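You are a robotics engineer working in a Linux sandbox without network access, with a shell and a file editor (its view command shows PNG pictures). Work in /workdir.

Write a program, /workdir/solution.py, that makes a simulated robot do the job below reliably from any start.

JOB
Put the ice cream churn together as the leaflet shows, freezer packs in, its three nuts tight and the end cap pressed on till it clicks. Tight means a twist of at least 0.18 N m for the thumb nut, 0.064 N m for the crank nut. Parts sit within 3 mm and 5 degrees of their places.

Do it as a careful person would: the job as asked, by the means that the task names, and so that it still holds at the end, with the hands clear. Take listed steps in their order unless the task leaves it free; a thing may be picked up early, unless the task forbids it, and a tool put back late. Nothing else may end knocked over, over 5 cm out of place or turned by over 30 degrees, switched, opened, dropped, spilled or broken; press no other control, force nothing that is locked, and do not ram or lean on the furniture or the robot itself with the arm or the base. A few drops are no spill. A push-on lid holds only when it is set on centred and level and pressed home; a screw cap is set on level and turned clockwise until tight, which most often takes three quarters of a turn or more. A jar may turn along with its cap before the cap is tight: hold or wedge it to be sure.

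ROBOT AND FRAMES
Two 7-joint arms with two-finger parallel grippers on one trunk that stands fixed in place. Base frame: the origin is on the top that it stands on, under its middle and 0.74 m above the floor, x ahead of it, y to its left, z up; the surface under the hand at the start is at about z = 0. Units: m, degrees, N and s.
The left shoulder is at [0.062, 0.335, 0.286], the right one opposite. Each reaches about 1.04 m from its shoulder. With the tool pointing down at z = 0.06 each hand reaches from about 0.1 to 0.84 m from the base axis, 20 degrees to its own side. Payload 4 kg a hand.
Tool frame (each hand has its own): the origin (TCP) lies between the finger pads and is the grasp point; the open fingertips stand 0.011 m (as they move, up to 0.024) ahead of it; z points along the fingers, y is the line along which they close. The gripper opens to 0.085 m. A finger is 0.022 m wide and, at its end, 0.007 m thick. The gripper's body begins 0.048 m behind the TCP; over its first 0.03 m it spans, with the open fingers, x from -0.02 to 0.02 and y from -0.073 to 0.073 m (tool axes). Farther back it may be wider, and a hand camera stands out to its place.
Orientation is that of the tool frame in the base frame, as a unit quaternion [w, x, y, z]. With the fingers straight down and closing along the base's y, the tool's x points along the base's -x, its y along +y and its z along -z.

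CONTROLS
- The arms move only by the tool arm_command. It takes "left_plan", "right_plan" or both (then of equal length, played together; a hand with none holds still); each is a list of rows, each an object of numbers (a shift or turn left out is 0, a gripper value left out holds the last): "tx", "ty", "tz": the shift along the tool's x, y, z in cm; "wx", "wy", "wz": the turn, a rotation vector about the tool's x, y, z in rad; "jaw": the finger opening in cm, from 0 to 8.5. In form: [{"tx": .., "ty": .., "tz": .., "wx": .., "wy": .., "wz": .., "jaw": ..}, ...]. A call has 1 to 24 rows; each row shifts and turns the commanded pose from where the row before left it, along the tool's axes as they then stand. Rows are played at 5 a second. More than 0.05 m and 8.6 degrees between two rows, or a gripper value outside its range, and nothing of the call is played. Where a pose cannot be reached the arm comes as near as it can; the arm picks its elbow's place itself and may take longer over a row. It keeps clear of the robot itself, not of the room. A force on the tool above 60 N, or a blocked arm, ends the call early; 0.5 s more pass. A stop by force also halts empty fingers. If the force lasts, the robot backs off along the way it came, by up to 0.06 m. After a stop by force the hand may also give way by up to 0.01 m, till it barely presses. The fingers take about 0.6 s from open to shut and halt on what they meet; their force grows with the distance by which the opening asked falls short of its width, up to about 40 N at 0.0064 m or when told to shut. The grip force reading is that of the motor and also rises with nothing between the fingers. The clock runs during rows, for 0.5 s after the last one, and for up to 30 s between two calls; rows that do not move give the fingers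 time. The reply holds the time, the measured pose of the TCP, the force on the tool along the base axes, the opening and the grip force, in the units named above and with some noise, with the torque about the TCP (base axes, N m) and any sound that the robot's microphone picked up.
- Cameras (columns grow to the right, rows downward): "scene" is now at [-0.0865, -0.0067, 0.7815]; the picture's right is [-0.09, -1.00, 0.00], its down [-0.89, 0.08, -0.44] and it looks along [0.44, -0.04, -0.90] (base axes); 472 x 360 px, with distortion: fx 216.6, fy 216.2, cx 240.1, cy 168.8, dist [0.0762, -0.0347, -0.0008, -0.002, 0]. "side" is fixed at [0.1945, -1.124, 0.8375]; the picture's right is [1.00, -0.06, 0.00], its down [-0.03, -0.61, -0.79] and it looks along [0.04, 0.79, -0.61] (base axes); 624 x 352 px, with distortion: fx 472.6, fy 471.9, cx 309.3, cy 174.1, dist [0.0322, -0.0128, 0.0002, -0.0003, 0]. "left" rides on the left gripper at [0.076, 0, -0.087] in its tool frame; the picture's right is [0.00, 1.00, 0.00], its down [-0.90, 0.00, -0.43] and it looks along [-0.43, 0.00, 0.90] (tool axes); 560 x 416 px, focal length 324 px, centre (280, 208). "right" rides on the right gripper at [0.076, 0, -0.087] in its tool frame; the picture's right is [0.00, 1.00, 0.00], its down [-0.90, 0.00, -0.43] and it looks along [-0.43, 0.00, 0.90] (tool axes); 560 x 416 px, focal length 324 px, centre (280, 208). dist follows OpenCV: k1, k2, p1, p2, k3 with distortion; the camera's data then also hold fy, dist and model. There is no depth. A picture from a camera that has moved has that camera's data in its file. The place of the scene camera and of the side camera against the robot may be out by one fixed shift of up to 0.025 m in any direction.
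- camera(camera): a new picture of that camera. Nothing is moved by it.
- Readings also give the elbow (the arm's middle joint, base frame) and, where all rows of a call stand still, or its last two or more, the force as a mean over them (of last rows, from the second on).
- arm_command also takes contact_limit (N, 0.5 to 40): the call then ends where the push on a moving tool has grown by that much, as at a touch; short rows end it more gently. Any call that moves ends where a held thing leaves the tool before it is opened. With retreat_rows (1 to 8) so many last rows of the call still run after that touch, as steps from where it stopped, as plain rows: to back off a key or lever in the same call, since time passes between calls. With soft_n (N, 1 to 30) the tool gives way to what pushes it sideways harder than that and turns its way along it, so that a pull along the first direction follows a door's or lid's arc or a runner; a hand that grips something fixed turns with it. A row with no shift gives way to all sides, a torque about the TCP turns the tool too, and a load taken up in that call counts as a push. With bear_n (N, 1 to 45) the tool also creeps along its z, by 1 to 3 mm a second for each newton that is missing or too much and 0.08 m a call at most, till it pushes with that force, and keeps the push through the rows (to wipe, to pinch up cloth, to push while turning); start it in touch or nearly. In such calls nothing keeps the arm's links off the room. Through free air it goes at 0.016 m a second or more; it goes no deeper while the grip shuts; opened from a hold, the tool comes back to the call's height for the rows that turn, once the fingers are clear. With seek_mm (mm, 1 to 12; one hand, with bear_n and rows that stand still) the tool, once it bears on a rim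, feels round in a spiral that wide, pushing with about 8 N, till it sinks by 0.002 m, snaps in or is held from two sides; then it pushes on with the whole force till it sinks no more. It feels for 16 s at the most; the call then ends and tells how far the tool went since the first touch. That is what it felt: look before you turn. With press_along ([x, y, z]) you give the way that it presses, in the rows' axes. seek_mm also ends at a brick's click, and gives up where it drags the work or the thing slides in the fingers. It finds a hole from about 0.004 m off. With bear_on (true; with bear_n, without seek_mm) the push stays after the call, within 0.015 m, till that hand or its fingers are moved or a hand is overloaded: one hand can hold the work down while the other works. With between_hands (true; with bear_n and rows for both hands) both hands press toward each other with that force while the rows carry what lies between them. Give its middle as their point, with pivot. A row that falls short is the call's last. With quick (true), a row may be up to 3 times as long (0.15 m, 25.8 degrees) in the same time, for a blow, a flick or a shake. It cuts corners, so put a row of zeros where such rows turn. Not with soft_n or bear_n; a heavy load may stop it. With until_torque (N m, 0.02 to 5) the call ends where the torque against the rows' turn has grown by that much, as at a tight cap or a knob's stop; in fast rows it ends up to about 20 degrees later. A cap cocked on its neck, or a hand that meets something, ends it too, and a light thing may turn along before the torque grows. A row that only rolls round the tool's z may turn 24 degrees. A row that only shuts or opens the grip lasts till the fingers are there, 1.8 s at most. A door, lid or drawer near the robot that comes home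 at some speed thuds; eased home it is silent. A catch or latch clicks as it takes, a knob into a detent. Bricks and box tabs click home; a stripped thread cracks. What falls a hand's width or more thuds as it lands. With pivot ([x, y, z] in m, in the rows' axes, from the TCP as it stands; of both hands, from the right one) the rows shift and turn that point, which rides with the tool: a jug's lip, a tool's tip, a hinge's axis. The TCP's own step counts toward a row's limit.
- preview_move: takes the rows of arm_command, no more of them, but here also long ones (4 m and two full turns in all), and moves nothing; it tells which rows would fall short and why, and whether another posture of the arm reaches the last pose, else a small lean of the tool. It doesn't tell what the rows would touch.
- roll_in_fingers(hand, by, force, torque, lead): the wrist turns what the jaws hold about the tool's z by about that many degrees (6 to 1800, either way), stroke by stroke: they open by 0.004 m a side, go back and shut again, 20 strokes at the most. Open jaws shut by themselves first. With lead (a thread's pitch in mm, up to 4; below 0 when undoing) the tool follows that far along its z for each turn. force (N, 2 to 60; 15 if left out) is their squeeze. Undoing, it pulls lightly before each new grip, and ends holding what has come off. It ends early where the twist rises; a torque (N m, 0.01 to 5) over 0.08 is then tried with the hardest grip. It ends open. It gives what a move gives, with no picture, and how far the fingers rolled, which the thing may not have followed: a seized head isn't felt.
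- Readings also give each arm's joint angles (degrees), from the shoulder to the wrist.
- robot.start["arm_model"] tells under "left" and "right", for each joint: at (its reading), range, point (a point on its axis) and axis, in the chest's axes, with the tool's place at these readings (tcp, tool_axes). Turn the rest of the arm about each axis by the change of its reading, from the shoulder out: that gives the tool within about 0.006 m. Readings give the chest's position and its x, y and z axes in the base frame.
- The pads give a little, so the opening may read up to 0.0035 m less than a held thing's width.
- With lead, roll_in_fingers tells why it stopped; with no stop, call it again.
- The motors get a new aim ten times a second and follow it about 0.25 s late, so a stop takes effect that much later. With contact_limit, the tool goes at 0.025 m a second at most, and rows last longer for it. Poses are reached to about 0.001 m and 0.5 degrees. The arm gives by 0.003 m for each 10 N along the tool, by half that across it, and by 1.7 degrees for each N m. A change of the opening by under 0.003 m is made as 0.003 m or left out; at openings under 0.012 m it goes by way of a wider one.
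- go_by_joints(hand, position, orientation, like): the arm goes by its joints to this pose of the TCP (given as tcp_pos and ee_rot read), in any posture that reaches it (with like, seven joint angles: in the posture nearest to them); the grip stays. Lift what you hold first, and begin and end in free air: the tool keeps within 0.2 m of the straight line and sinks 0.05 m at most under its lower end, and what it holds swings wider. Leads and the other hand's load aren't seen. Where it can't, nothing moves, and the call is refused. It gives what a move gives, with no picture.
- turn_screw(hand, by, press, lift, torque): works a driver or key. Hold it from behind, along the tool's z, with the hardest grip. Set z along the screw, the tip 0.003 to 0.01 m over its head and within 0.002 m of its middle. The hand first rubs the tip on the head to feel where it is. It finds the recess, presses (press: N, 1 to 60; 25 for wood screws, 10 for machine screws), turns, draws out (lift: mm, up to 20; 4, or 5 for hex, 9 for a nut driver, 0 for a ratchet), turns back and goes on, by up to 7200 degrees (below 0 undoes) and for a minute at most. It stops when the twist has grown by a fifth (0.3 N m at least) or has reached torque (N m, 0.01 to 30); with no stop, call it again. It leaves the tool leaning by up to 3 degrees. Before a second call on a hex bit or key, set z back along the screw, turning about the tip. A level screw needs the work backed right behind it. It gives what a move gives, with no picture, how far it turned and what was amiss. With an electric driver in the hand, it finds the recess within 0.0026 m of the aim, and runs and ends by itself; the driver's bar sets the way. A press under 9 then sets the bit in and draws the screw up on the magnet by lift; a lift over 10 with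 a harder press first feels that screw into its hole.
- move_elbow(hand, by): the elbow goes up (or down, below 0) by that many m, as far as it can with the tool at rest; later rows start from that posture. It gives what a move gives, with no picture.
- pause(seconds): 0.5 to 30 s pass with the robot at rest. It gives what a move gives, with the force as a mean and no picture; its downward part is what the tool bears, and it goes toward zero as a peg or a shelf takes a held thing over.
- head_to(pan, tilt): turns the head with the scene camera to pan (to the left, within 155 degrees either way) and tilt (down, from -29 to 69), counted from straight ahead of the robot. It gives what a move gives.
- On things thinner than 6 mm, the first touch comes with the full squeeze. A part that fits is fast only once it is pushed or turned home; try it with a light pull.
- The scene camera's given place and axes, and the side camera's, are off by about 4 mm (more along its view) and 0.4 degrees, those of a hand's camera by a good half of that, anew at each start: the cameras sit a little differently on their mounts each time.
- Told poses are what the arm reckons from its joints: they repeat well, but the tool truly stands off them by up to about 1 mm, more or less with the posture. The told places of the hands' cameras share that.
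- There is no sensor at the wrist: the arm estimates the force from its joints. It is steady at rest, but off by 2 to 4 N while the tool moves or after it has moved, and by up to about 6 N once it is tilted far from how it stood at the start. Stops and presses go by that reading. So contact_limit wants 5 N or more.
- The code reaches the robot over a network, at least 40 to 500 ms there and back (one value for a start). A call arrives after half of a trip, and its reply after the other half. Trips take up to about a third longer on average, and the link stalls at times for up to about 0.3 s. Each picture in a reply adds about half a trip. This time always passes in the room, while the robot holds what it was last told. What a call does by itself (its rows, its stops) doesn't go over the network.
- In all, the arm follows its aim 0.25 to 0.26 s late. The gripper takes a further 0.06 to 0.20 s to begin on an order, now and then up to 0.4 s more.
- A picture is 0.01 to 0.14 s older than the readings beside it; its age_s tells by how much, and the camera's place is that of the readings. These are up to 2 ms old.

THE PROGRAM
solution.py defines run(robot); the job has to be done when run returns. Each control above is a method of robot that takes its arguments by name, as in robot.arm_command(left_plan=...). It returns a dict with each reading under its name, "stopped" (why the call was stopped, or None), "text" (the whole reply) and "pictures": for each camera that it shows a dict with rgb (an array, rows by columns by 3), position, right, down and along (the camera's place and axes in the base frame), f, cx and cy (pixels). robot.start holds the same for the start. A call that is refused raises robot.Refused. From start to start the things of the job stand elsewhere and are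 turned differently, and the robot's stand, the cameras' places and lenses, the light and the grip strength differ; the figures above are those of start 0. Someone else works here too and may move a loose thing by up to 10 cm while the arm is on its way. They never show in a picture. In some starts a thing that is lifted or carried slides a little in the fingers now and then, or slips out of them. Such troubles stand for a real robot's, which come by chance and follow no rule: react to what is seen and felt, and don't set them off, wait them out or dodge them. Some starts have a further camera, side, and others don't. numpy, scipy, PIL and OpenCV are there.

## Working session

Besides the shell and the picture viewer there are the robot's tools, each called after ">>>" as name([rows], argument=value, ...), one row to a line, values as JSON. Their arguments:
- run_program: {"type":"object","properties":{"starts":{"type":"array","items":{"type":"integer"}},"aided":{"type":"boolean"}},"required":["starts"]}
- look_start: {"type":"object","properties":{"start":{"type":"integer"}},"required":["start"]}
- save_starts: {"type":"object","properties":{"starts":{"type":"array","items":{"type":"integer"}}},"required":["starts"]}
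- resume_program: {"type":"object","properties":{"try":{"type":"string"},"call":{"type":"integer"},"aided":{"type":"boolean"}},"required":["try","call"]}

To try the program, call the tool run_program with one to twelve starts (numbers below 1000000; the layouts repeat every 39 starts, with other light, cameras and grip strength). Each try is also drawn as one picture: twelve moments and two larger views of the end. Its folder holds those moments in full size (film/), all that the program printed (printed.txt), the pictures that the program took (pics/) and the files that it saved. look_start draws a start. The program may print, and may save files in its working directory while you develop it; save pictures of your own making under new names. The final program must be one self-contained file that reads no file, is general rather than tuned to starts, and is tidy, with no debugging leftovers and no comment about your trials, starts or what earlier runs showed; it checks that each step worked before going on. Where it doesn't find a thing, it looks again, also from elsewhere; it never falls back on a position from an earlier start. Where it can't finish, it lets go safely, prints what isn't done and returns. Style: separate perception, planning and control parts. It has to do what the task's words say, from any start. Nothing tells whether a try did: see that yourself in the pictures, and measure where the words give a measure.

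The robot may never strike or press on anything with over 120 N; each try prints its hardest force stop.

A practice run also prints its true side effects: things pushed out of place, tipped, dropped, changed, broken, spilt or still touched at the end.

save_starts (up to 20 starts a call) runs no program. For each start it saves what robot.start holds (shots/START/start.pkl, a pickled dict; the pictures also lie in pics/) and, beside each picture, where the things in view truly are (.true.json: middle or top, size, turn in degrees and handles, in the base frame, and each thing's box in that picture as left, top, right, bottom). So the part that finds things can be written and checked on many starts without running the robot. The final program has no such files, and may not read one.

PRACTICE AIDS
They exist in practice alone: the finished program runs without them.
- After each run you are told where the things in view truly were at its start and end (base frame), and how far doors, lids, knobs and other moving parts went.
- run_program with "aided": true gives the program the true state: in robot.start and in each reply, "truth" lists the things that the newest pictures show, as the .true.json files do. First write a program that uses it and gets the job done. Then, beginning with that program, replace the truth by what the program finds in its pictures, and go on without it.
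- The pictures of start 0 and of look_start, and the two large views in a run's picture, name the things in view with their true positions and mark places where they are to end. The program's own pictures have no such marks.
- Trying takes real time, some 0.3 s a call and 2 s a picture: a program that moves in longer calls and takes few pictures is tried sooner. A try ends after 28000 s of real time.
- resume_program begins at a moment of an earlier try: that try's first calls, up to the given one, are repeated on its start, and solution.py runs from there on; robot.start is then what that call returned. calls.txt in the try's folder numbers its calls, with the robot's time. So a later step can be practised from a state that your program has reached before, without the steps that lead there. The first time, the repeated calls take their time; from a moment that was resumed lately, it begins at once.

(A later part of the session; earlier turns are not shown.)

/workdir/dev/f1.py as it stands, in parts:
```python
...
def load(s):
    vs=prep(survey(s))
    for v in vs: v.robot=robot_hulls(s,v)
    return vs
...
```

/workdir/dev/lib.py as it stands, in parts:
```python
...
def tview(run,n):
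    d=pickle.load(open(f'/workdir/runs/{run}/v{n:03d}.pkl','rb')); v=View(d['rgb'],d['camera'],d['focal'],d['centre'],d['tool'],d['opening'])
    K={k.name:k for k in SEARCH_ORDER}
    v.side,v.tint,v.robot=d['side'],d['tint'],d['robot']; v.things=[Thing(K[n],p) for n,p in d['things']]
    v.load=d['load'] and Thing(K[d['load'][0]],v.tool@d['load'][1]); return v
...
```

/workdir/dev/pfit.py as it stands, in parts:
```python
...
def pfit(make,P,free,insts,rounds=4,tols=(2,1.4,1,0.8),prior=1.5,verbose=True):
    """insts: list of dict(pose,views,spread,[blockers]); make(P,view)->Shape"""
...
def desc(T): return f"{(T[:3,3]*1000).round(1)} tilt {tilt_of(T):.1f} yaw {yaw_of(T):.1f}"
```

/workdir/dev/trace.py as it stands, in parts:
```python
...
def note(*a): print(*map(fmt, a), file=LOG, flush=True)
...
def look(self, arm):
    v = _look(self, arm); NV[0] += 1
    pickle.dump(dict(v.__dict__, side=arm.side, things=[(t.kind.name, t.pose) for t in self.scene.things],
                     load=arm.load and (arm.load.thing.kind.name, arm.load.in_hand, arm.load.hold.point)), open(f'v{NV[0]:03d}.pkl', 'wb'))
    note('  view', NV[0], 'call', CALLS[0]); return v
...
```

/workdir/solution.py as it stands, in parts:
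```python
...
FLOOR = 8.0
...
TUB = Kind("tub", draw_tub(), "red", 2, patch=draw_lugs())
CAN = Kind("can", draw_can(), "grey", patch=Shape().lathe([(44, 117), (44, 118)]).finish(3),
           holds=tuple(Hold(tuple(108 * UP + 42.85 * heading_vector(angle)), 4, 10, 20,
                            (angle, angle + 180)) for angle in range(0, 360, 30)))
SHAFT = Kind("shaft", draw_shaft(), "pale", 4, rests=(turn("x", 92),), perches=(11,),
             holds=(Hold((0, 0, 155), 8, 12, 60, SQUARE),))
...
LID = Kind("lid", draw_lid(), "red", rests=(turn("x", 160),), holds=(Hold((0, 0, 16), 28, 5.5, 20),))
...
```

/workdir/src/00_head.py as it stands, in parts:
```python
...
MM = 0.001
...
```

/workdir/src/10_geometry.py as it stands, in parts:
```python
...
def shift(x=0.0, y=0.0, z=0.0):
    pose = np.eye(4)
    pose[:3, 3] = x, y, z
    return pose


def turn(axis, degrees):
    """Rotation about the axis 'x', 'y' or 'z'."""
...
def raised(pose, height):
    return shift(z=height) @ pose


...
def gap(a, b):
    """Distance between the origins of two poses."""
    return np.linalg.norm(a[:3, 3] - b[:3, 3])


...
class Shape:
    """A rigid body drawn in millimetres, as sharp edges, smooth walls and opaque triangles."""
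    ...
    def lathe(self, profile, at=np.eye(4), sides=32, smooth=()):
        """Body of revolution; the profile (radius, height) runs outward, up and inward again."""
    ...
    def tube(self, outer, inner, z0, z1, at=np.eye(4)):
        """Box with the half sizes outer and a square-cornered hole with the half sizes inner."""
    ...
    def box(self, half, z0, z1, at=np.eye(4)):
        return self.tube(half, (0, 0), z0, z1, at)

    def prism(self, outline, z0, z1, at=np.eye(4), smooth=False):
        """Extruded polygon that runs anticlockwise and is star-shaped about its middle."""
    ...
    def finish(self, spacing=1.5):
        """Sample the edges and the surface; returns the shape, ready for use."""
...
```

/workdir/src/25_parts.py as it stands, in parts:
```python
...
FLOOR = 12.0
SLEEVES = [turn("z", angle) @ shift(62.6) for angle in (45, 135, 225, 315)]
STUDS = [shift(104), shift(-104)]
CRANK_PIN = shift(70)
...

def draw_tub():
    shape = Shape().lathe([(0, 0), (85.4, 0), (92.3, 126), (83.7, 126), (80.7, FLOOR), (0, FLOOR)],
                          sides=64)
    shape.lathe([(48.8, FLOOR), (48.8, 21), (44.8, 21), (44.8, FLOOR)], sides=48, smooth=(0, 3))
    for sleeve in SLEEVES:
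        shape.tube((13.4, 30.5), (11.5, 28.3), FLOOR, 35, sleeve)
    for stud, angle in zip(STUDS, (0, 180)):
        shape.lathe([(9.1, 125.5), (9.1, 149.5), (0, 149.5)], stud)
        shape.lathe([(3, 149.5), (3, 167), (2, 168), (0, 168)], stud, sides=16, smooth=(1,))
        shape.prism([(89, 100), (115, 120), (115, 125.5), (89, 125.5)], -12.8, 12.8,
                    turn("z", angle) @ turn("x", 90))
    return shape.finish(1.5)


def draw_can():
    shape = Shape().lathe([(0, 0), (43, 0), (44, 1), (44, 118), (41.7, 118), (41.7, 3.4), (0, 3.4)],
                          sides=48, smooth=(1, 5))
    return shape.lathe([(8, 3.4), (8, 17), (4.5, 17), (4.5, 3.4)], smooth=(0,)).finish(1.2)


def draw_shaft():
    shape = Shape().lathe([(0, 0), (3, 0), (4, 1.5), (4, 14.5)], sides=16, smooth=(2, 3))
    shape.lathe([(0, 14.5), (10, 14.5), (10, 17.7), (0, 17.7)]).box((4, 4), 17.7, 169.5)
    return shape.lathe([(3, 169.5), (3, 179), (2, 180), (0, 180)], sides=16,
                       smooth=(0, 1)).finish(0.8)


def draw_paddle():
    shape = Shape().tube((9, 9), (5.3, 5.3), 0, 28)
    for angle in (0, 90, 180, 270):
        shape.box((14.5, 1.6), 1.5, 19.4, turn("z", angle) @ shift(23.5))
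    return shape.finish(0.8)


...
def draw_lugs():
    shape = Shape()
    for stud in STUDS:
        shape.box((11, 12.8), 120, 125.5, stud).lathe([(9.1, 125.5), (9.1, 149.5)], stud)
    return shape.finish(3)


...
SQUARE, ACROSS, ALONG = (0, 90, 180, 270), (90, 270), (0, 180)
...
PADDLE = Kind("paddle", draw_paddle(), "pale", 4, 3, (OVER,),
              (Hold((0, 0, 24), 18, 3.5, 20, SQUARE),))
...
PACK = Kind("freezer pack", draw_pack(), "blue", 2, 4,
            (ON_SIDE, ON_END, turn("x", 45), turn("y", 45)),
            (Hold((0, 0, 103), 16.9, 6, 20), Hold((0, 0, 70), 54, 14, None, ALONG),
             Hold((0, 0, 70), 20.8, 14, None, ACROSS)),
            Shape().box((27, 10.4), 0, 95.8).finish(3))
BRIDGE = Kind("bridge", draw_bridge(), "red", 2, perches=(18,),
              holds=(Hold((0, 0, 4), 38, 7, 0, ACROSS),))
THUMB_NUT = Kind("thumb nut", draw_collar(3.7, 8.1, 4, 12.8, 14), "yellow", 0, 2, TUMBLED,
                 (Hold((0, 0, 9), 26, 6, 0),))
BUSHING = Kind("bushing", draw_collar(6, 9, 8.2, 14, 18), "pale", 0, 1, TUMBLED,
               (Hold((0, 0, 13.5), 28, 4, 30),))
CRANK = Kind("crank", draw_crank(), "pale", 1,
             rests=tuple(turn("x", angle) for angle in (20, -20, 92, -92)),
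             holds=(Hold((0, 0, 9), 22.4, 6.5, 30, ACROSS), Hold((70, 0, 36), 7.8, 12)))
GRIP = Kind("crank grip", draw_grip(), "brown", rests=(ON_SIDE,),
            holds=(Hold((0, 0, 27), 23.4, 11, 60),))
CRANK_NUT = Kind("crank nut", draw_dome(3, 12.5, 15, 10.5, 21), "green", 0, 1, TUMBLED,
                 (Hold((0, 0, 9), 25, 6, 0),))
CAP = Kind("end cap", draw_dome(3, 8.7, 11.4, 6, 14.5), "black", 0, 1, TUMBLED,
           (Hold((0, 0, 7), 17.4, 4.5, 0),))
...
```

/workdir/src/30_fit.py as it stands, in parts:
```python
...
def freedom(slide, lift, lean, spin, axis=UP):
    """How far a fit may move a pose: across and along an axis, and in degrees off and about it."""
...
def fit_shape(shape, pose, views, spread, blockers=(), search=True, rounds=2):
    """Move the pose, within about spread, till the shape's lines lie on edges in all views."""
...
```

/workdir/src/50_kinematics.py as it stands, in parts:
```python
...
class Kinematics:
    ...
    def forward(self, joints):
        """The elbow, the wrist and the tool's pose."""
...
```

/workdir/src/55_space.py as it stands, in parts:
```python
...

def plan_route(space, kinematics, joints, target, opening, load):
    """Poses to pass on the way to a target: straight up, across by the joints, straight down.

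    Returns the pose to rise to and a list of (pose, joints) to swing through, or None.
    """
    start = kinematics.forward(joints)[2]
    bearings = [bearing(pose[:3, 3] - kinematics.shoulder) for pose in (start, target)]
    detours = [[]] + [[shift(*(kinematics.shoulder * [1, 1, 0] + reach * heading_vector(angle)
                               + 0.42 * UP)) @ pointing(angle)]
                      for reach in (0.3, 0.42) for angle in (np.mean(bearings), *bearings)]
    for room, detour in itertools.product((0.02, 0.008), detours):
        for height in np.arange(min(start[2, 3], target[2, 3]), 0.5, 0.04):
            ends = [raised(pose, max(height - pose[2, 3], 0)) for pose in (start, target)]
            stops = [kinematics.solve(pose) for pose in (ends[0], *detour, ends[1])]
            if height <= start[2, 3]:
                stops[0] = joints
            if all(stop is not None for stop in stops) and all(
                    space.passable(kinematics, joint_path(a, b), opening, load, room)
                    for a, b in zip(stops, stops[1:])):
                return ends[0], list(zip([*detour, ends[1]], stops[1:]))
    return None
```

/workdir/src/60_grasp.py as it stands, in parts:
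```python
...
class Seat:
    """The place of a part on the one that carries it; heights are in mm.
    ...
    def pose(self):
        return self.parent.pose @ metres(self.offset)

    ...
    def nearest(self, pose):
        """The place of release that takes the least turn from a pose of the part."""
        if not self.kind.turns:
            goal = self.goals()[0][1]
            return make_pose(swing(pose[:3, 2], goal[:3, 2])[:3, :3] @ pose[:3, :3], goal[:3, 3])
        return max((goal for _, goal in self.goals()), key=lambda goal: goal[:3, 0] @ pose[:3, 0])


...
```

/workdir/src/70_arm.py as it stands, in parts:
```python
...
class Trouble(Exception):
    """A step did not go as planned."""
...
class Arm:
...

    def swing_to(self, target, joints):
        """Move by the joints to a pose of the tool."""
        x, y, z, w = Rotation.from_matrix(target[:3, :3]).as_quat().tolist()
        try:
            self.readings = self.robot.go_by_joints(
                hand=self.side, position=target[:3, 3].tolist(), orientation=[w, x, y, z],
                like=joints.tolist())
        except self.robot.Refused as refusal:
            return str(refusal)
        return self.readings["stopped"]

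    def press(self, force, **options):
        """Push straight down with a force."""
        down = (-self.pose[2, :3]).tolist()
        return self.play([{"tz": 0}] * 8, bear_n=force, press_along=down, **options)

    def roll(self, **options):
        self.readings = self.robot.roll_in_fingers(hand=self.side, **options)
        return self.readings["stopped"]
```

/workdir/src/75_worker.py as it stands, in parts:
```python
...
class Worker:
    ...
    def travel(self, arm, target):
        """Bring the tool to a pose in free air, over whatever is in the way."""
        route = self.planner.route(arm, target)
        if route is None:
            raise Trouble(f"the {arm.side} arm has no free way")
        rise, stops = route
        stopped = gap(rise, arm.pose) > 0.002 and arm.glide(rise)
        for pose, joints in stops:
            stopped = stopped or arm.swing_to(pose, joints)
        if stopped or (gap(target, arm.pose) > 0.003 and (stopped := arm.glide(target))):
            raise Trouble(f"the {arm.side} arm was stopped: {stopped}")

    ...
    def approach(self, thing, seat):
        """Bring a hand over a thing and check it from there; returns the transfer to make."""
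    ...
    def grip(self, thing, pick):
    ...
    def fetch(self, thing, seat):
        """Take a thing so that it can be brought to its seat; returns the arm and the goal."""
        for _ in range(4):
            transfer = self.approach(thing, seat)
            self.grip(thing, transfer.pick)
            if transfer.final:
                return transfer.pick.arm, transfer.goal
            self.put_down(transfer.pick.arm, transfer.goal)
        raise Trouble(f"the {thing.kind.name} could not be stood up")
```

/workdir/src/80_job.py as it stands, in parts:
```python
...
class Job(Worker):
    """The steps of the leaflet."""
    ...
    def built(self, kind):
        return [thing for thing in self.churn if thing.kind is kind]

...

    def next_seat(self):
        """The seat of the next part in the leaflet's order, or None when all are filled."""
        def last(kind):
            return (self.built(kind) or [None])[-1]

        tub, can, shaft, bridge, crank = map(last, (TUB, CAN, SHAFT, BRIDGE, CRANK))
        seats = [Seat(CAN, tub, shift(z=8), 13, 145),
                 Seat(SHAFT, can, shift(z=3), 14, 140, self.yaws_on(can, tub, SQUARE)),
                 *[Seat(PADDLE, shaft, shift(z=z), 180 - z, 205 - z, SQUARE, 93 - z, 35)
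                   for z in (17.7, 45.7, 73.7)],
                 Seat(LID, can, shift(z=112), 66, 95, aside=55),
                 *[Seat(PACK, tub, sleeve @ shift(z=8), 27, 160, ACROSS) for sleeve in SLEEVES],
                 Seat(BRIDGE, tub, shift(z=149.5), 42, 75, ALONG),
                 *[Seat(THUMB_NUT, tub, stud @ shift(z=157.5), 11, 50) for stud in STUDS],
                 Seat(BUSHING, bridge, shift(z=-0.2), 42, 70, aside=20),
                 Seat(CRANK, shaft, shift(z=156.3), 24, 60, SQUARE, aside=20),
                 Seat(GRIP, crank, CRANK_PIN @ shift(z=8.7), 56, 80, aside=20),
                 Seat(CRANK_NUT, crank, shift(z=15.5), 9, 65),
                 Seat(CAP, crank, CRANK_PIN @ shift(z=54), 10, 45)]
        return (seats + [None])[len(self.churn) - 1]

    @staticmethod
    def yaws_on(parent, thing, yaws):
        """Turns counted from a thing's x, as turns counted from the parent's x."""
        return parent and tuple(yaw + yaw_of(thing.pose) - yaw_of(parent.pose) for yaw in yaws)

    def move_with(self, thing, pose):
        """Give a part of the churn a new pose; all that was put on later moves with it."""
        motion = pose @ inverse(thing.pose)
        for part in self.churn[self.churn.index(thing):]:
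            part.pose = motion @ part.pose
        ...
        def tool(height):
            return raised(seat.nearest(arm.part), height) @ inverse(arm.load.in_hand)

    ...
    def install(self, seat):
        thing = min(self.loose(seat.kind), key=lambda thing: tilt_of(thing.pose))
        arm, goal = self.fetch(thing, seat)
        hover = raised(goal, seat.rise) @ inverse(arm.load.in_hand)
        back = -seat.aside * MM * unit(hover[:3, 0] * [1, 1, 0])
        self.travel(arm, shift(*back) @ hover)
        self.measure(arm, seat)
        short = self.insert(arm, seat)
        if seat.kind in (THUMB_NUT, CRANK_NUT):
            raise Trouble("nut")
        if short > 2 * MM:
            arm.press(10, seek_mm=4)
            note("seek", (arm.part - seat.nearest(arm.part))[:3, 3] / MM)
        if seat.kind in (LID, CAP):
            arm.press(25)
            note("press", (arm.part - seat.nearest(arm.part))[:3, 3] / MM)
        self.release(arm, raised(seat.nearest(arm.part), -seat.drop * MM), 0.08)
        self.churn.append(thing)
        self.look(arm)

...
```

View /workdir/tmp/m.png

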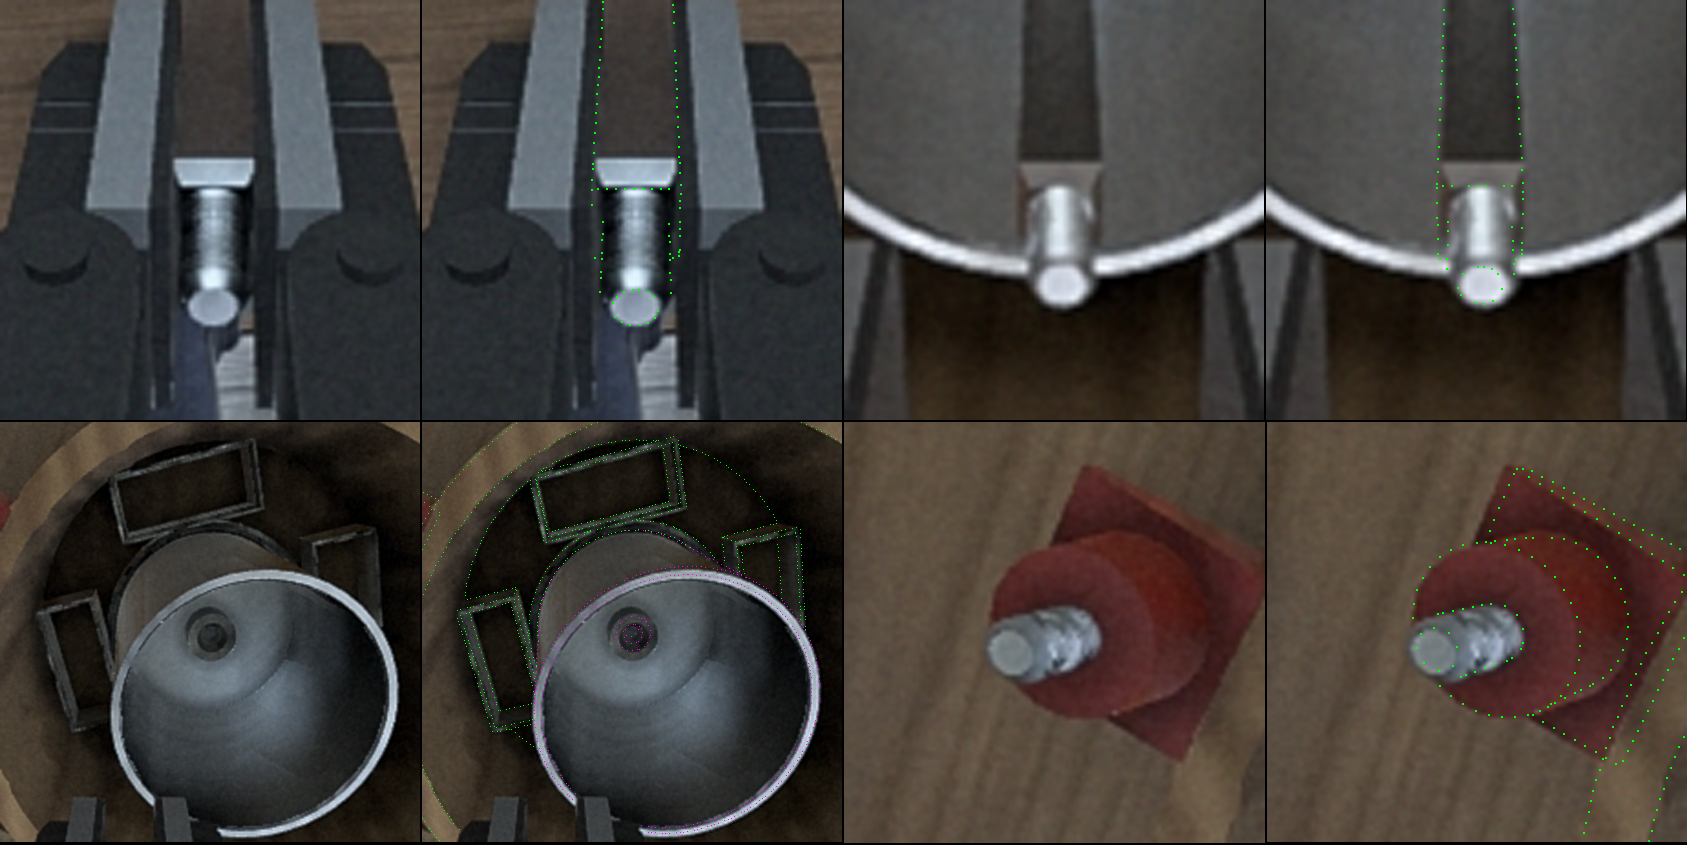

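```bash
cd /workdir/dev; export OMP_NUM_THREADS=1; cat > m5.py <<'E'
from lib import *
from pfit import pfit,desc
def get(v,k): return [t for t in v.things if t.kind is k][0]
def shaft(P):
    s=Shape().lathe([(0,0),(3,0),(4,1.5),(4,P['c0'])],sides=16,smooth=(2,3)).lathe([(0,P['c0']),(P['cr'],P['c0']),(P['cr'],P['c1']),(0,P['c1'])]).box((P['h'],P['h']),P['c1'],P['sq'])
    s.box((P['h2'],P['h2']),P['t']-0.05,P['t'])
    return s.lathe([(3,P['t']),(3,179),(P['rt'],180),(0,180)],sides=16,smooth=(0,1)).finish(0.8)
I=[]
for run in('011_start9','011_start0'):
    v=tview(run,17); I.append(dict(pose=v.load.pose,views=[v],spread=freedom(.001,.0005,1,.5)))
    v=tview(run,16); I.append(dict(pose=get(v,SHAFT).pose,views=[v],spread=freedom(.001,.00001,.01,2)))
vs=[tview('011_start9',n) for n in(18,20,21)]
for v in vs: p=get(v,SHAFT).pose.copy(); p[2,3]=.017; I.append(dict(pose=p,views=[v],spread=freedom(.001,.00001,.01,2)))
P=dict(c0=14.5,c1=17.8,cr=10,h=4,sq=166.5,h2=3.2,t=169.5,rt=2)
for i in I: i['pose']=fit_shape(shaft(P),i['pose'],i['views'],i['spread']).pose
pfit(shaft,P,['c1','cr','h','sq','h2','t','rt'],I)
def tub(P):
    shape = Shape().lathe([(0, 0), (85.4, 0), (P['ro'], P['H']), (P['ri'], P['H']), (P['rf'], FLOOR), (0, FLOOR)], sides=64)
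    shape.lathe([(P['r1'], FLOOR), (P['r1'], P['rh']), (P['r0'], P['rh']), (P['r0'], FLOOR)], sides=48, smooth=(0, 3))
    for a in (45,135,225,315): shape.tube((P['a1'], P['b1']), (P['a0'], P['b0']), FLOOR, P['sh'], turn('z',a)@shift(P['sr']))
    for angle in (0, 180):
        stud=turn('z',angle)@shift(P['st'])
        shape.lathe([(P['pr'], P['lh']), (P['pr'], P['ph']), (0, P['ph'])], stud)
        shape.lathe([(3, P['ph']), (3, 167), (2, 168), (0, 168)], stud, sides=16, smooth=(1,))
        shape.prism([(89, 100), (P['lx'], 120), (P['lx'], P['lh']), (89, P['lh'])], -P['lw'], P['lw'], turn("z", angle) @ turn("x", 90))
    return shape.finish(1.5)
P=dict(ro=92.3,H=126,ri=83.7,rf=80.7,r1=48.8,r0=44.8,rh=21,a1=13.4,b1=30.5,a0=11.5,b0=28.3,sh=35,sr=62.6,st=104,pr=9.1,lh=125.5,ph=149.5,lx=115,lw=12.8)
I=[]
for run,ns in(('011_start9',(14,15,17,18,20,21,23,24,26,27,29,30,32)),('011_start0',(14,15,17,18))):
    for n in ns:
        v=tview(run,n); bl=[(t.kind.shape,raised(t.pose,0.004)) for t in v.things if t.kind in(CAN,LID) and gap(t.pose,get(v,TUB).pose)<0.15]+([v.load.body] if v.load else [])
        I.append(dict(pose=get(v,TUB).pose,views=[v],spread=freedom(.001,.0003,.01,.5),blockers=bl))
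P=pfit(tub,P,list(P),I,rounds=3)
print([desc(i['pose']) for i in I])
E
python m5.py
```

```text
rms 0.301 {'c1': (17.12, 0.13), 'cr': (10.11, 0.05), 'h': (4.0, 0.03), 'sq': (166.06, 0.12), 'h2': (3.17, 0.04), 't': (169.4, 0.19), 'rt': (1.85, 0.14)}
rms 0.397 {'ro': (92.97, 0.03), 'H': (125.56, 0.09), 'ri': (83.83, 0.03), 'rf': (80.36, 0.04), 'r1': (48.72, 0.05), 'r0': (44.54, 0.06), 'rh': (20.52, 0.42), 'a1': (13.32, 0.03), 'b1': (30.62, 0.03), 'a0': (11.42, 0.03), 'b0': (28.42, 0.03), 'sh': (35.02, 0.02), 'sr': (62.45, 0.03), 'st': (103.81, 0.07), 'pr': (9.13, 0.03), 'lh': (126.02, 0.18), 'ph': (149.91, 0.15), 'lx': (115.23, 0.22), 'lw': (12.92, 0.05)}
['[247.3 -51.8  -0.2] tilt 0.0 yaw 174.5', '[247.3 -51.7  -0.1] tilt 0.0 yaw 174.5', '[247.1 -52.1  -0. ] tilt 0.0 yaw 174.5', '[247.1 -51.9   0.1] tilt 0.0 yaw 174.5', '[247.  -51.8  -0.1] tilt 0.0 yaw 174.5', '[247.3 -51.9  -0.1] tilt 0.0 yaw 174.4', '[246.9 -51.8  -0.1] tilt 0.0 yaw 174.5', '[246.9 -51.9  -0. ] tilt 0.0 yaw 174.4', '[246.9 -51.9   0. ] tilt 0.0 yaw 174.7', '[247.2 -51.8  -0.2] tilt 0.0 yaw 174.5', '[246.6 -52.3  -0. ] tilt 0.0 yaw 174.3', '[246.6 -52.2  -0.1] tilt 0.0 yaw 174.4', '[246.7 -52.   -0.1] tilt 0.0 yaw 174.2', '[268.9 -34.2  -0.1] tilt 0.0 yaw 12.5', '[269.  -34.8   0.3] tilt 0.0 yaw 12.7', '[269.4 -34.9   0.4] tilt 0.0 yaw 12.8', '[268.9 -34.8   0.2] tilt 0.0 yaw 12.7']
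```

```bash
cd /workdir; python - <<'E'
p='src/25_parts.py'; s=open(p).read()
s=s.replace("shift(62.6)","shift(62.5)")
i=s.index('def draw_tub'); j=s.index('def draw_paddle')
s=s[:i]+'''def draw_tub():
    shape = Shape().lathe([(0, 0), (85.4, 0), (93, 126), (83.8, 126), (80.4, FLOOR), (0, FLOOR)],
                          sides=64)
    shape.lathe([(48.7, FLOOR), (48.7, 20.5), (44.6, 20.5), (44.6, FLOOR)], sides=48, smooth=(0, 3))
    for sleeve in SLEEVES:
        shape.tube((13.3, 30.6), (11.4, 28.4), FLOOR, 35, sleeve)
    for stud, angle in zip(STUDS, (0, 180)):
        shape.lathe([(9.1, 126), (9.1, 150), (0, 150)], stud)
        shape.lathe([(3, 150), (3, 167), (2, 168), (0, 168)], stud, sides=16, smooth=(1,))
        shape.prism([(89, 100), (115.2, 120), (115.2, 126), (89, 126)], -12.9, 12.9,
                    turn("z", angle) @ turn("x", 90))
    return shape.finish(1.5)


def draw_can():
    shape = Shape().lathe([(0, 0), (43, 0), (44, 1), (44, 118), (41.7, 118), (41.7, 4), (0, 4)],
                          sides=48, smooth=(1, 5))
    return shape.lathe([(8, 4), (8, 17), (4.5, 17), (4.5, 4)], smooth=(0,)).finish(1.2)


def draw_shaft():
    shape = Shape().lathe([(0, 0), (3, 0), (4, 1.5), (4, 14.5)], sides=16, smooth=(2, 3))
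    shape.lathe([(0, 14.5), (10, 14.5), (10, 17.5), (0, 17.5)])
    shape.box((4, 4), 17.5, 166).box((3.2, 3.2), 169.3, 169.4)
    return shape.lathe([(3, 169.4), (3, 179), (1.9, 180), (0, 180)], sides=16,
                       smooth=(0, 1)).finish(0.8)


'''+s[j:]
s=s.replace("shape.box((11, 12.8), 120, 125.5, stud).lathe([(9.1, 125.5), (9.1, 149.5)], stud)","shape.box((11, 12.9), 120, 126, stud).lathe([(9.1, 126), (9.1, 150)], stud)")
open(p,'w').write(s)

p='src/55_space.py'; s=open(p).read()
s=s.replace('''def plan_route(''','''def hops(kinematics, start, end):
    """A move of the joints, cut up so that the tool keeps near a straight line in each piece."""
    path = np.array([kinematics.forward(joints)[2][:3, 3] for joints in np.linspace(start, end, 9)])
    line = np.linspace(path[0], path[-1], 9)
    if np.linalg.norm(path - line, axis=1).max() < 0.13 and \\
            path[:, 2].min() > line[:, 2].min() - 0.035:
        return [end]
    middle = (start + end) / 2
    return hops(kinematics, start, middle) + hops(kinematics, middle, end)


def plan_route(''')
s=s.replace('''    Returns the pose to rise to and a list of (pose, joints) to swing through, or None.''','''    Returns the pose to rise to and the postures to swing through, or None.''')
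s=s.replace('''                return ends[0], list(zip([*detour, ends[1]], stops[1:]))
''','''                return ends[0], [hop for a, b in zip(stops, stops[1:])
                                 for hop in hops(kinematics, a, b)]
''')
open(p,'w').write(s)

p='src/70_arm.py'; s=open(p).read()
s=s.replace('''    def swing_to(self, target, joints):
        """Move by the joints to a pose of the tool."""
''','''    def swing_to(self, joints):
        """Move by the joints to a posture; returns why that failed, or None."""
        target = self.kinematics.forward(joints)[2]
''')
open(p,'w').write(s)

p='src/75_worker.py'; s=open(p).read()
s=s.replace('''        for pose, joints in stops:
            stopped = stopped or arm.swing_to(pose, joints)
''','''        for joints in stops:
            stopped = stopped or arm.swing_to(joints)
''')
s=s.replace('''        for _ in range(4):
            transfer = self.approach(thing, seat)
            self.grip(thing, transfer.pick)
''','''        for _ in range(6):
            transfer = self.approach(thing, seat)
            try:
                self.grip(thing, transfer.pick)
            except Trouble as trouble:
                note(trouble)
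                continue
''')
open(p,'w').write(s)

p='src/80_job.py'; s=open(p).read()
i=s.index('    def next_seat'); j=s.index('    @staticmethod\n    def yaws_on')
s=s[:i]+'''    def seats(self):
        """The seats in the leaflet's order."""
        tub, can, shaft, bridge, crank = ((self.built(kind) or [None])[0]
                                          for kind in (TUB, CAN, SHAFT, BRIDGE, CRANK))
        return [Seat(CAN, tub, shift(z=FLOOR), 9, 140),
                Seat(SHAFT, can, shift(z=5), 13, 135, self.yaws_on(can, tub, SQUARE)),
                *[Seat(PADDLE, shaft, shift(z=z), 180 - z, 205 - z, SQUARE, 93 - z, 35)
                  for z in (18, 46, 74)],
                Seat(LID, can, shift(z=112), 67, 95, aside=55),
                *[Seat(PACK, tub, sleeve @ shift(z=FLOOR), 23, 160, ACROSS) for sleeve in SLEEVES],
                Seat(BRIDGE, tub, shift(z=150), 47, 80, ALONG),
                *[Seat(THUMB_NUT, tub, stud @ shift(z=158), 10, 50) for stud in STUDS],
                Seat(BUSHING, bridge, shift(z=-0.2), 47, 75, aside=20),
                Seat(CRANK, shaft, shift(z=151), 29, 60, SQUARE, aside=20),
                Seat(GRIP, crank, CRANK_PIN @ shift(z=8.7), 56, 80, aside=20),
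                Seat(CRANK_NUT, crank, shift(z=15.5), 14, 65),
                Seat(CAP, crank, CRANK_PIN @ shift(z=54), 10, 45)]

    def next_seat(self):
        return (self.seats() + [None])[len(self.churn) - 1]

'''+s[j:]
s=s.replace('''            raise Trouble("nut")
        if short > 2 * MM:''','''            for _ in range(8):
                arm.roll(by=360, lead=1.0, force=15, torque=0.25 if seat.kind is THUMB_NUT else 0.1)
                note("roll", (arm.part - seat.nearest(arm.part))[:3, 3] / MM, arm.opening / MM,
                     arm.joints, np.array(arm.readings[arm.side + "_torque"]))
                self.look(arm)
                if "twist" in arm.readings["text"] or arm.readings["stopped"]:
                    break
        elif short > 2.5 * MM:''')
s=s.replace("        if seat.kind in (LID, CAP):\n            arm.press(25)","        if seat.kind in (LID, CAP):\n            arm.press(30)")
s=s.replace("-seat.drop * MM), 0.08)","-seat.drop * MM), 0.06)")
open(p,'w').write(s)
E
cat > dev/skip.py <<'E'

_seats = Job.seats
Job.seats = lambda self: [s for s in _seats(self) if s.kind not in (PADDLE, PACK)]
E
./build.sh dev/trace.py dev/skip.py; cd dev; export OMP_NUM_THREADS=1 OPENBLAS_NUM_THREADS=1; (python p1.py 0 1 4 5 7 9 12 > ../tmp/a.txt 2>&1 & python p1.py 16 19 21 24 29 30 38 > ../tmp/b.txt 2>&1; wait); cat ../tmp/a.txt ../tmp/b.txt | cut -c1-150
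```

```text
0 freezer pack [0.39 0.22 0.06] tilt 0 right pitch 0 slope 0 open 14 cost 0.3 1.6 final ['0.21/1', '0.21/2'] 1.3s 0.1s
0 thumb nut [0.29 0.34 0.02] tilt 0 right pitch 10 slope 10 open 14 cost 1.2 1.5 [0.33 0.3  0.01] ['0.25/1', '0.08/1'] 0.8s 0.0s
0 thumb nut [0.18 0.32 0.01] tilt 43 right pitch -45 slope 21 open 14 cost 12.3 12.7 [0.33 0.3  0.01] ['0.23/1', None] 0.7s 1.4s
0 bushing [ 0.23 -0.38  0.02] tilt 0 left pitch 10 slope 10 open 14 cost 1.7 2.7 final ['0.38/3', '0.08/1'] 0.3s 0.1s
0 12s
1 freezer pack [0.22 0.3  0.06] tilt 0 right pitch 0 slope 0 open 14 cost 1.2 3.0 final ['0.38/2', '0.21/2'] 1.0s 0.1s
1 freezer pack [0.28 0.3  0.06] tilt 0 right pitch 0 slope 0 open 14 cost 0.3 1.5 final ['0.21/2', '0.21/2'] 0.9s 0.2s
1 thumb nut [0.24 0.49 0.02] tilt 0 left pitch -10 slope 10 open 14 cost 2.0 2.5 [0.29 0.48 0.01] ['0.25/1', '0.08/1'] 0.7s 0.0s
1 thumb nut [0.09 0.44 0.01] tilt 0 left pitch -38 slope 38 open 14 cost 4.9 5.2 [0.29 0.48 0.01] ['0.23/1', '0.07/1'] 0.6s 0.1s
1 crank nut [ 0.23 -0.3   0.02] tilt 0 left pitch 0 slope 0 open 14 cost 1.0 1.6 final ['0.38/2', '0.07/1'] 0.1s 0.1s
1 end cap [ 0.39 -0.33  0.01] tilt 0 left pitch 20 slope 20 open 14 cost 2.3 2.7 [ 0.39 -0.36  0.  ] ['0.28/1', '0.07/1'] 1.0s 0.0s
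1 11s
4 freezer pack [0.46 0.02 0.01] tilt 90 left pitch 90 slope 2 open 14 cost 11.1 11.5 [0.5  0.43 0.01] ['0.38/2', '0.30/1'] 0.6s 0.1s
4 freezer pack [0.55 0.44 0.01] tilt 90 left pitch 60 slope 30 open 14 cost 8.8 9.4 [ 0.55  0.44 -0.  ] ['0.08/1', None] 1.0s 2.0s
4 thumb nut [0.21 0.34 0.02] tilt 0 right pitch 0 slope 0 open 14 cost 2.2 2.8 final ['0.38/3', '0.07/1'] 0.1s 0.2s
4 bushing [ 0.22 -0.41  0.02] tilt 0 left pitch 20 slope 20 open 14 cost 2.8 4.0 final ['0.38/2', '0.08/1'] 0.3s 0.1s
4 crank [ 0.38 -0.44  0.04] tilt 0 right pitch 0 slope 0 open 14 cost 0.5 1.0 [ 0.4  -0.31  0.01] ['0.38/1', '0.14/1'] 1.2s 0.0s
4 crank nut [ 0.22 -0.46  0.02] tilt 5 right pitch -10 slope 15 open 14 cost 2.7 3.4 [ 0.21 -0.56  0.  ] ['0.30/1', '0.08/1'] 0.7s 0.0s
4 crank nut [ 0.21 -0.56  0.01] tilt 0 right pitch 0 slope 0 open 14 cost 1.4 1.9 final ['0.09/1', '0.07/2'] 0.1s 0.1s
4 end cap [ 0.17 -0.23  0.01] tilt 0 left pitch -10 slope 10 open 14 cost 1.7 2.5 [ 0.33 -0.26  0.01] ['0.38/2', '0.07/1'] 1.2s 0.2s
4 15s
5 lid [0.06 0.51 0.01] tilt 0 left pitch -20 slope 20 open 14 cost 3.4 3.4 final ['0.26/2', '0.24/2'] 0.1s 0.3s
5 freezer pack NO PLAN [0.148 0.279 0.01 ] 90
5 thumb nut [0.23 0.55 0.02] tilt 0 left pitch 0 slope 0 open 14 cost 1.6 1.8 final ['0.23/1', '0.11/2'] 0.1s 0.1s
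5 crank [ 0.32 -0.2   0.04] tilt 0 left pitch 0 slope 0 open 14 cost 0.8 1.4 final ['0.38/2', '0.07/1'] 0.1s 0.1s
5 crank grip [ 0.44 -0.23  0.03] tilt 0 left pitch 0 slope 0 open 14 cost 0.4 0.5 final ['0.25/2', '0.09/1'] 0.7s 0.1s
5 end cap NO PLAN [ 0.419 -0.277  0.009] 90
5 8s
7 lid [0.04 0.44 0.01] tilt 0 left pitch -38 slope 38 open 14 cost 4.7 5.1 [0.53 0.56 0.  ] ['0.38/1', '0.12/1'] 0.7s 0.1s
7 freezer pack [0.22 0.3  0.06] tilt 0 right pitch 0 slope 0 open 14 cost 1.3 3.1 final ['0.38/2', '0.21/2'] 1.0s 0.1s
7 freezer pack [0.43 0.22 0.05] tilt 0 right pitch 0 slope 0 open 14 cost 0.3 1.5 final ['0.21/2', '0.20/2'] 1.1s 0.1s
7 thumb nut [0.22 0.5  0.02] tilt 0 left pitch -10 slope 10 open 14 cost 2.1 2.5 [0.29 0.48 0.01] ['0.23/1', '0.08/1'] 0.7s 0.0s
7 crank grip [ 0.34 -0.35  0.01] tilt 90 left pitch -60 slope 30 open 14 cost 6.8 7.3 final ['0.29/1', '0.35/2'] 0.1s 0.2s
7 crank nut [ 0.22 -0.3   0.02] tilt 0 left pitch 0 slope 0 open 14 cost 0.9 1.2 final ['0.29/2', '0.19/1'] 0.1s 0.1s
7 10s
9 paddle [ 0.24 -0.31  0.02] tilt 0 left pitch 0 slope 0 open 14 cost 0.2 0.7 final ['0.26/1', '0.09/2'] 0.1s 0.5s
9 freezer pack [0.47 0.03 0.01] tilt 90 right pitch 60 slope 30 open 14 cost 7.4 7.8 [ 0.55  0.42 -0.  ] ['0.25/1', '0.35/2'] 1.2s 0.1s
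9 thumb nut [0.22 0.35 0.02] tilt 0 right pitch 0 slope 0 open 14 cost 1.6 2.3 final ['0.38/3', '0.07/1'] 0.1s 0.5s
9 thumb nut [0.28 0.35 0.02] tilt 0 right pitch 10 slope 10 open 14 cost 1.2 1.4 [0.33 0.3  0.01] ['0.23/1', '0.08/1'] 0.8s 0.1s
9 bushing [ 0.18 -0.49  0.01] tilt 90 right pitch -52 slope 40 open 14 cost 9.8 10.3 [ 0.23 -0.54  0.  ] ['0.23/2', '0.11/1'] 0.7s 0.1s
9 bushing [ 0.23 -0.54  0.01] tilt 0 right pitch -10 slope 10 open 14 cost 1.2 2.1 final ['0.09/1', '0.11/2'] 0.3s 0.1s
9 end cap [ 0.16 -0.35  0.01] tilt 0 left pitch -20 slope 20 open 14 cost 2.8 3.7 [ 0.33 -0.38  0.01] ['0.38/3', '0.07/1'] 0.7s 0.2s
9 13s
12 thumb nut [0.04 0.44 0.01] tilt 0 left pitch -38 slope 38 open 14 cost 5.1 5.7 [0.15 0.6  0.  ] ['0.25/2', '0.07/1'] 0.6s 0.1s
12 crank grip [ 0.48 -0.21  0.03] tilt 0 left pitch 0 slope 0 open 14 cost 0.4 0.5 final ['0.25/2', '0.09/1'] 0.7s 0.1s
12 8s
16 lid [0.1  0.47 0.01] tilt 0 left pitch -30 slope 30 open 14 cost 3.9 4.5 [ 0.47 -0.26  0.  ] ['0.26/1', '0.12/3'] 0.9s 0.2s
16 thumb nut [0.18 0.64 0.01] tilt 12 left pitch 0 slope 12 open 14 cost 1.5 1.9 [0.29 0.6  0.01] ['0.23/1', '0.07/1'] 2.5s 0.1s
16 thumb nut [0.29 0.6  0.02] tilt 12 left pitch 0 slope 12 open 14 cost 0.1 0.2 [0.23 0.64 0.01] ['0.10/1', '0.08/1'] 2.8s 0.0s
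16 thumb nut [0.23 0.64 0.02] tilt 12 left pitch 0 slope 12 open 14 cost 0.1 0.2 [0.29 0.6  0.01] ['0.10/1', '0.08/1'] 2.7s 0.0s
16 thumb nut [0.29 0.6  0.02] tilt 12 left pitch 0 slope 12 open 14 cost 0.1 0.2 [0.23 0.64 0.01] ['0.10/1', '0.08/1'] 2.8s 0.0s
16 bushing [0.19 0.1  0.02] tilt 0 right pitch 0 slope 0 open 14 cost 0.8 1.6 final ['0.38/2', '0.20/1'] 0.7s 0.1s
16 crank grip [ 0.45 -0.11  0.03] tilt 0 left pitch 0 slope 0 open 14 cost 0.6 1.2 final ['0.38/2', '0.09/1'] 0.8s 0.1s
16 end cap [ 0.35 -0.17  0.01] tilt 38 left pitch 20 slope 20 open 14 cost 2.4 2.9 [ 0.35 -0.2   0.  ] ['0.28/1', '0.07/1'] 0.7s 0.1s
16 end cap [ 0.35 -0.2   0.01] tilt 0 left pitch 0 slope 0 open 14 cost 0.2 1.1 final ['0.09/1', '0.07/2'] 0.2s 0.0s
16 21s
19 bridge NO PLAN [0.313 0.113 0.022] 0
19 thumb nut [0.3  0.66 0.02] tilt 0 left pitch 0 slope 0 open 14 cost 0.4 0.7 [0.35 0.6  0.01] ['0.23/1', '0.07/1'] 2.7s 0.0s
19 thumb nut [0.35 0.6  0.02] tilt 0 left pitch 0 slope 0 open 14 cost 0.0 0.1 [0.29 0.64 0.01] ['0.09/1', '0.07/1'] 2.9s 0.0s
19 thumb nut [0.29 0.64 0.02] tilt 0 left pitch 0 slope 0 open 14 cost 0.0 0.1 [0.35 0.6  0.01] ['0.09/1', '0.07/1'] 2.7s 0.0s
19 thumb nut [0.35 0.6  0.02] tilt 0 left pitch 0 slope 0 open 14 cost 0.0 0.1 [0.29 0.64 0.01] ['0.09/1', '0.07/1'] 2.9s 0.0s
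19 bushing [ 0.26 -0.12  0.02] tilt 0 left pitch 0 slope 0 open 14 cost 0.6 1.1 final ['0.13/2', '0.08/1'] 0.6s 0.1s
19 crank grip [ 0.5  -0.09  0.01] tilt 90 right pitch 60 slope 30 open 14 cost 7.5 8.4 final ['0.38/2', '0.07/2'] 0.1s 0.2s
19 crank nut [ 0.31 -0.13  0.02] tilt 0 left pitch 0 slope 0 open 14 cost 0.7 1.1 final ['0.38/2', '0.07/1'] 0.2s 0.1s
19 20s
21 paddle [ 0.18 -0.3   0.02] tilt 13 left pitch -20 slope 14 open 14 cost 3.8 4.7 final ['0.38/2', '0.21/1'] 0.1s 0.2s
21 lid [0.17 0.25 0.02] tilt 8 right pitch -20 slope 12 open 14 cost 2.6 3.1 final ['0.38/2', '0.28/1'] 0.2s 0.1s
21 freezer pack [0.34 0.25 0.06] tilt 0 right pitch 0 slope 0 open 14 cost 0.3 1.6 final ['0.21/1', '0.17/2'] 1.3s 0.1s
21 thumb nut [0.29 0.35 0.02] tilt 0 right pitch 10 slope 10 open 14 cost 1.7 2.4 [0.35 0.32 0.01] ['0.38/2', '0.08/1'] 0.8s 0.1s
21 thumb nut [0.23 0.35 0.02] tilt 0 right pitch 10 slope 10 open 14 cost 1.7 2.5 [0.33 0.3  0.01] ['0.38/2', '0.08/1'] 0.7s 0.1s
21 bushing [ 0.28 -0.33  0.02] tilt 0 left pitch 10 slope 10 open 14 cost 1.7 2.7 final ['0.38/2', '0.12/1'] 0.3s 0.1s
21 10s
24 bushing [ 0.17 -0.14  0.01] tilt 56 left pitch 60 slope 13 open 14 cost 5.7 10.6 [ 0.15 -0.06  0.  ] ['0.24/1', '0.12/2'] 1.0s 0.1s
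24 10s
29 thumb nut [0.29 0.36 0.02] tilt 0 right pitch 10 slope 10 open 14 cost 1.3 1.6 [0.33 0.3  0.01] ['0.25/1', '0.08/1'] 0.8s 0.0s
29 thumb nut [0.23 0.35 0.02] tilt 0 right pitch 10 slope 10 open 14 cost 1.2 1.5 [0.33 0.32 0.01] ['0.23/1', '0.08/1'] 0.7s 0.0s
29 crank [ 0.51 -0.5   0.01] tilt 90 right pitch 60 slope 31 open 14 cost 9.0 9.6 [ 0.55 -0.53  0.  ] ['0.38/1', '0.15/1'] 0.4s 0.1s
29 crank nut [ 0.22 -0.34  0.02] tilt 5 left pitch 0 slope 5 open 14 cost 1.4 2.0 final ['0.38/3', '0.07/2'] 0.1s 0.1s
29 end cap [ 0.23 -0.39  0.02] tilt 0 left pitch 20 slope 20 open 14 cost 2.2 2.5 [ 0.33 -0.4   0.01] ['0.28/1', '0.08/1'] 0.9s 0.0s
29 13s
30 paddle [ 0.19 -0.33  0.02] tilt 12 left pitch -20 slope 17 open 14 cost 6.5 7.5 final ['0.38/2', '0.21/1'] 0.1s 2.2s
30 lid [0.28 0.26 0.02] tilt 0 right pitch 0 slope 0 open 14 cost 0.7 1.4 final ['0.38/2', '0.16/1'] 0.7s 0.1s
30 freezer pack NO PLAN [0.117 0.103 0.01 ] 91
30 thumb nut [0.29 0.35 0.02] tilt 0 right pitch 10 slope 10 open 14 cost 1.2 1.5 [0.33 0.32 0.01] ['0.25/1', '0.08/1'] 0.7s 0.0s
30 thumb nut [0.18 0.34 0.01] tilt 13 right pitch -30 slope 23 open 14 cost 4.7 5.6 [0.33 0.32 0.01] ['0.38/2', '0.07/1'] 0.6s 0.1s
30 crank grip [ 0.53 -0.44  0.01] tilt 91 right pitch 60 slope 31 open 14 cost 7.8 8.9 final ['0.26/2', '0.07/2'] 0.1s 0.1s
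30 crank nut [ 0.19 -0.45  0.02] tilt 0 right pitch -20 slope 20 open 14 cost 3.3 4.0 [ 0.21 -0.56  0.  ] ['0.29/1', '0.08/1'] 0.6s 0.0s
30 crank nut [ 0.21 -0.56  0.01] tilt 0 right pitch 0 slope 0 open 14 cost 1.5 2.0 final ['0.09/1', '0.07/2'] 0.1s 0.1s
30 end cap [ 0.27 -0.46  0.02] tilt 0 right pitch -10 slope 10 open 14 cost 1.6 2.2 [ 0.27 -0.5   0.  ] ['0.28/1', '0.08/1'] 0.7s 0.0s
30 end cap [ 0.27 -0.5   0.01] tilt 0 right pitch 0 slope 0 open 14 cost 1.5 2.5 final ['0.09/1', '0.07/2'] 0.1s 0.1s
30 13s
38 freezer pack [0.45 0.22 0.06] tilt 0 right pitch 0 slope 0 open 14 cost 0.3 1.7 final ['0.21/1', '0.17/2'] 1.2s 0.1s
38 freezer pack [0.45 0.02 0.03] tilt 90 right pitch 38 slope 52 open 14 cost 5.3 5.8 [ 0.55  0.38 -0.  ] ['0.28/1', '0.28/2'] 1.2s 0.1s
38 thumb nut [0.26 0.35 0.02] tilt 0 right pitch 10 slope 10 open 14 cost 1.7 2.4 [0.33 0.3  0.01] ['0.38/2', '0.08/1'] 0.8s 0.1s
38 crank grip [ 0.53 -0.47  0.01] tilt 91 right pitch 60 slope 31 open 14 cost 7.3 8.5 final ['0.26/2', '0.07/2'] 0.1s 0.2s
38 crank nut [ 0.2  -0.48  0.02] tilt 14 right pitch 0 slope 14 open 14 cost 2.3 2.8 final ['0.29/2', '0.07/2'] 0.1s 0.1s
38 10s
```

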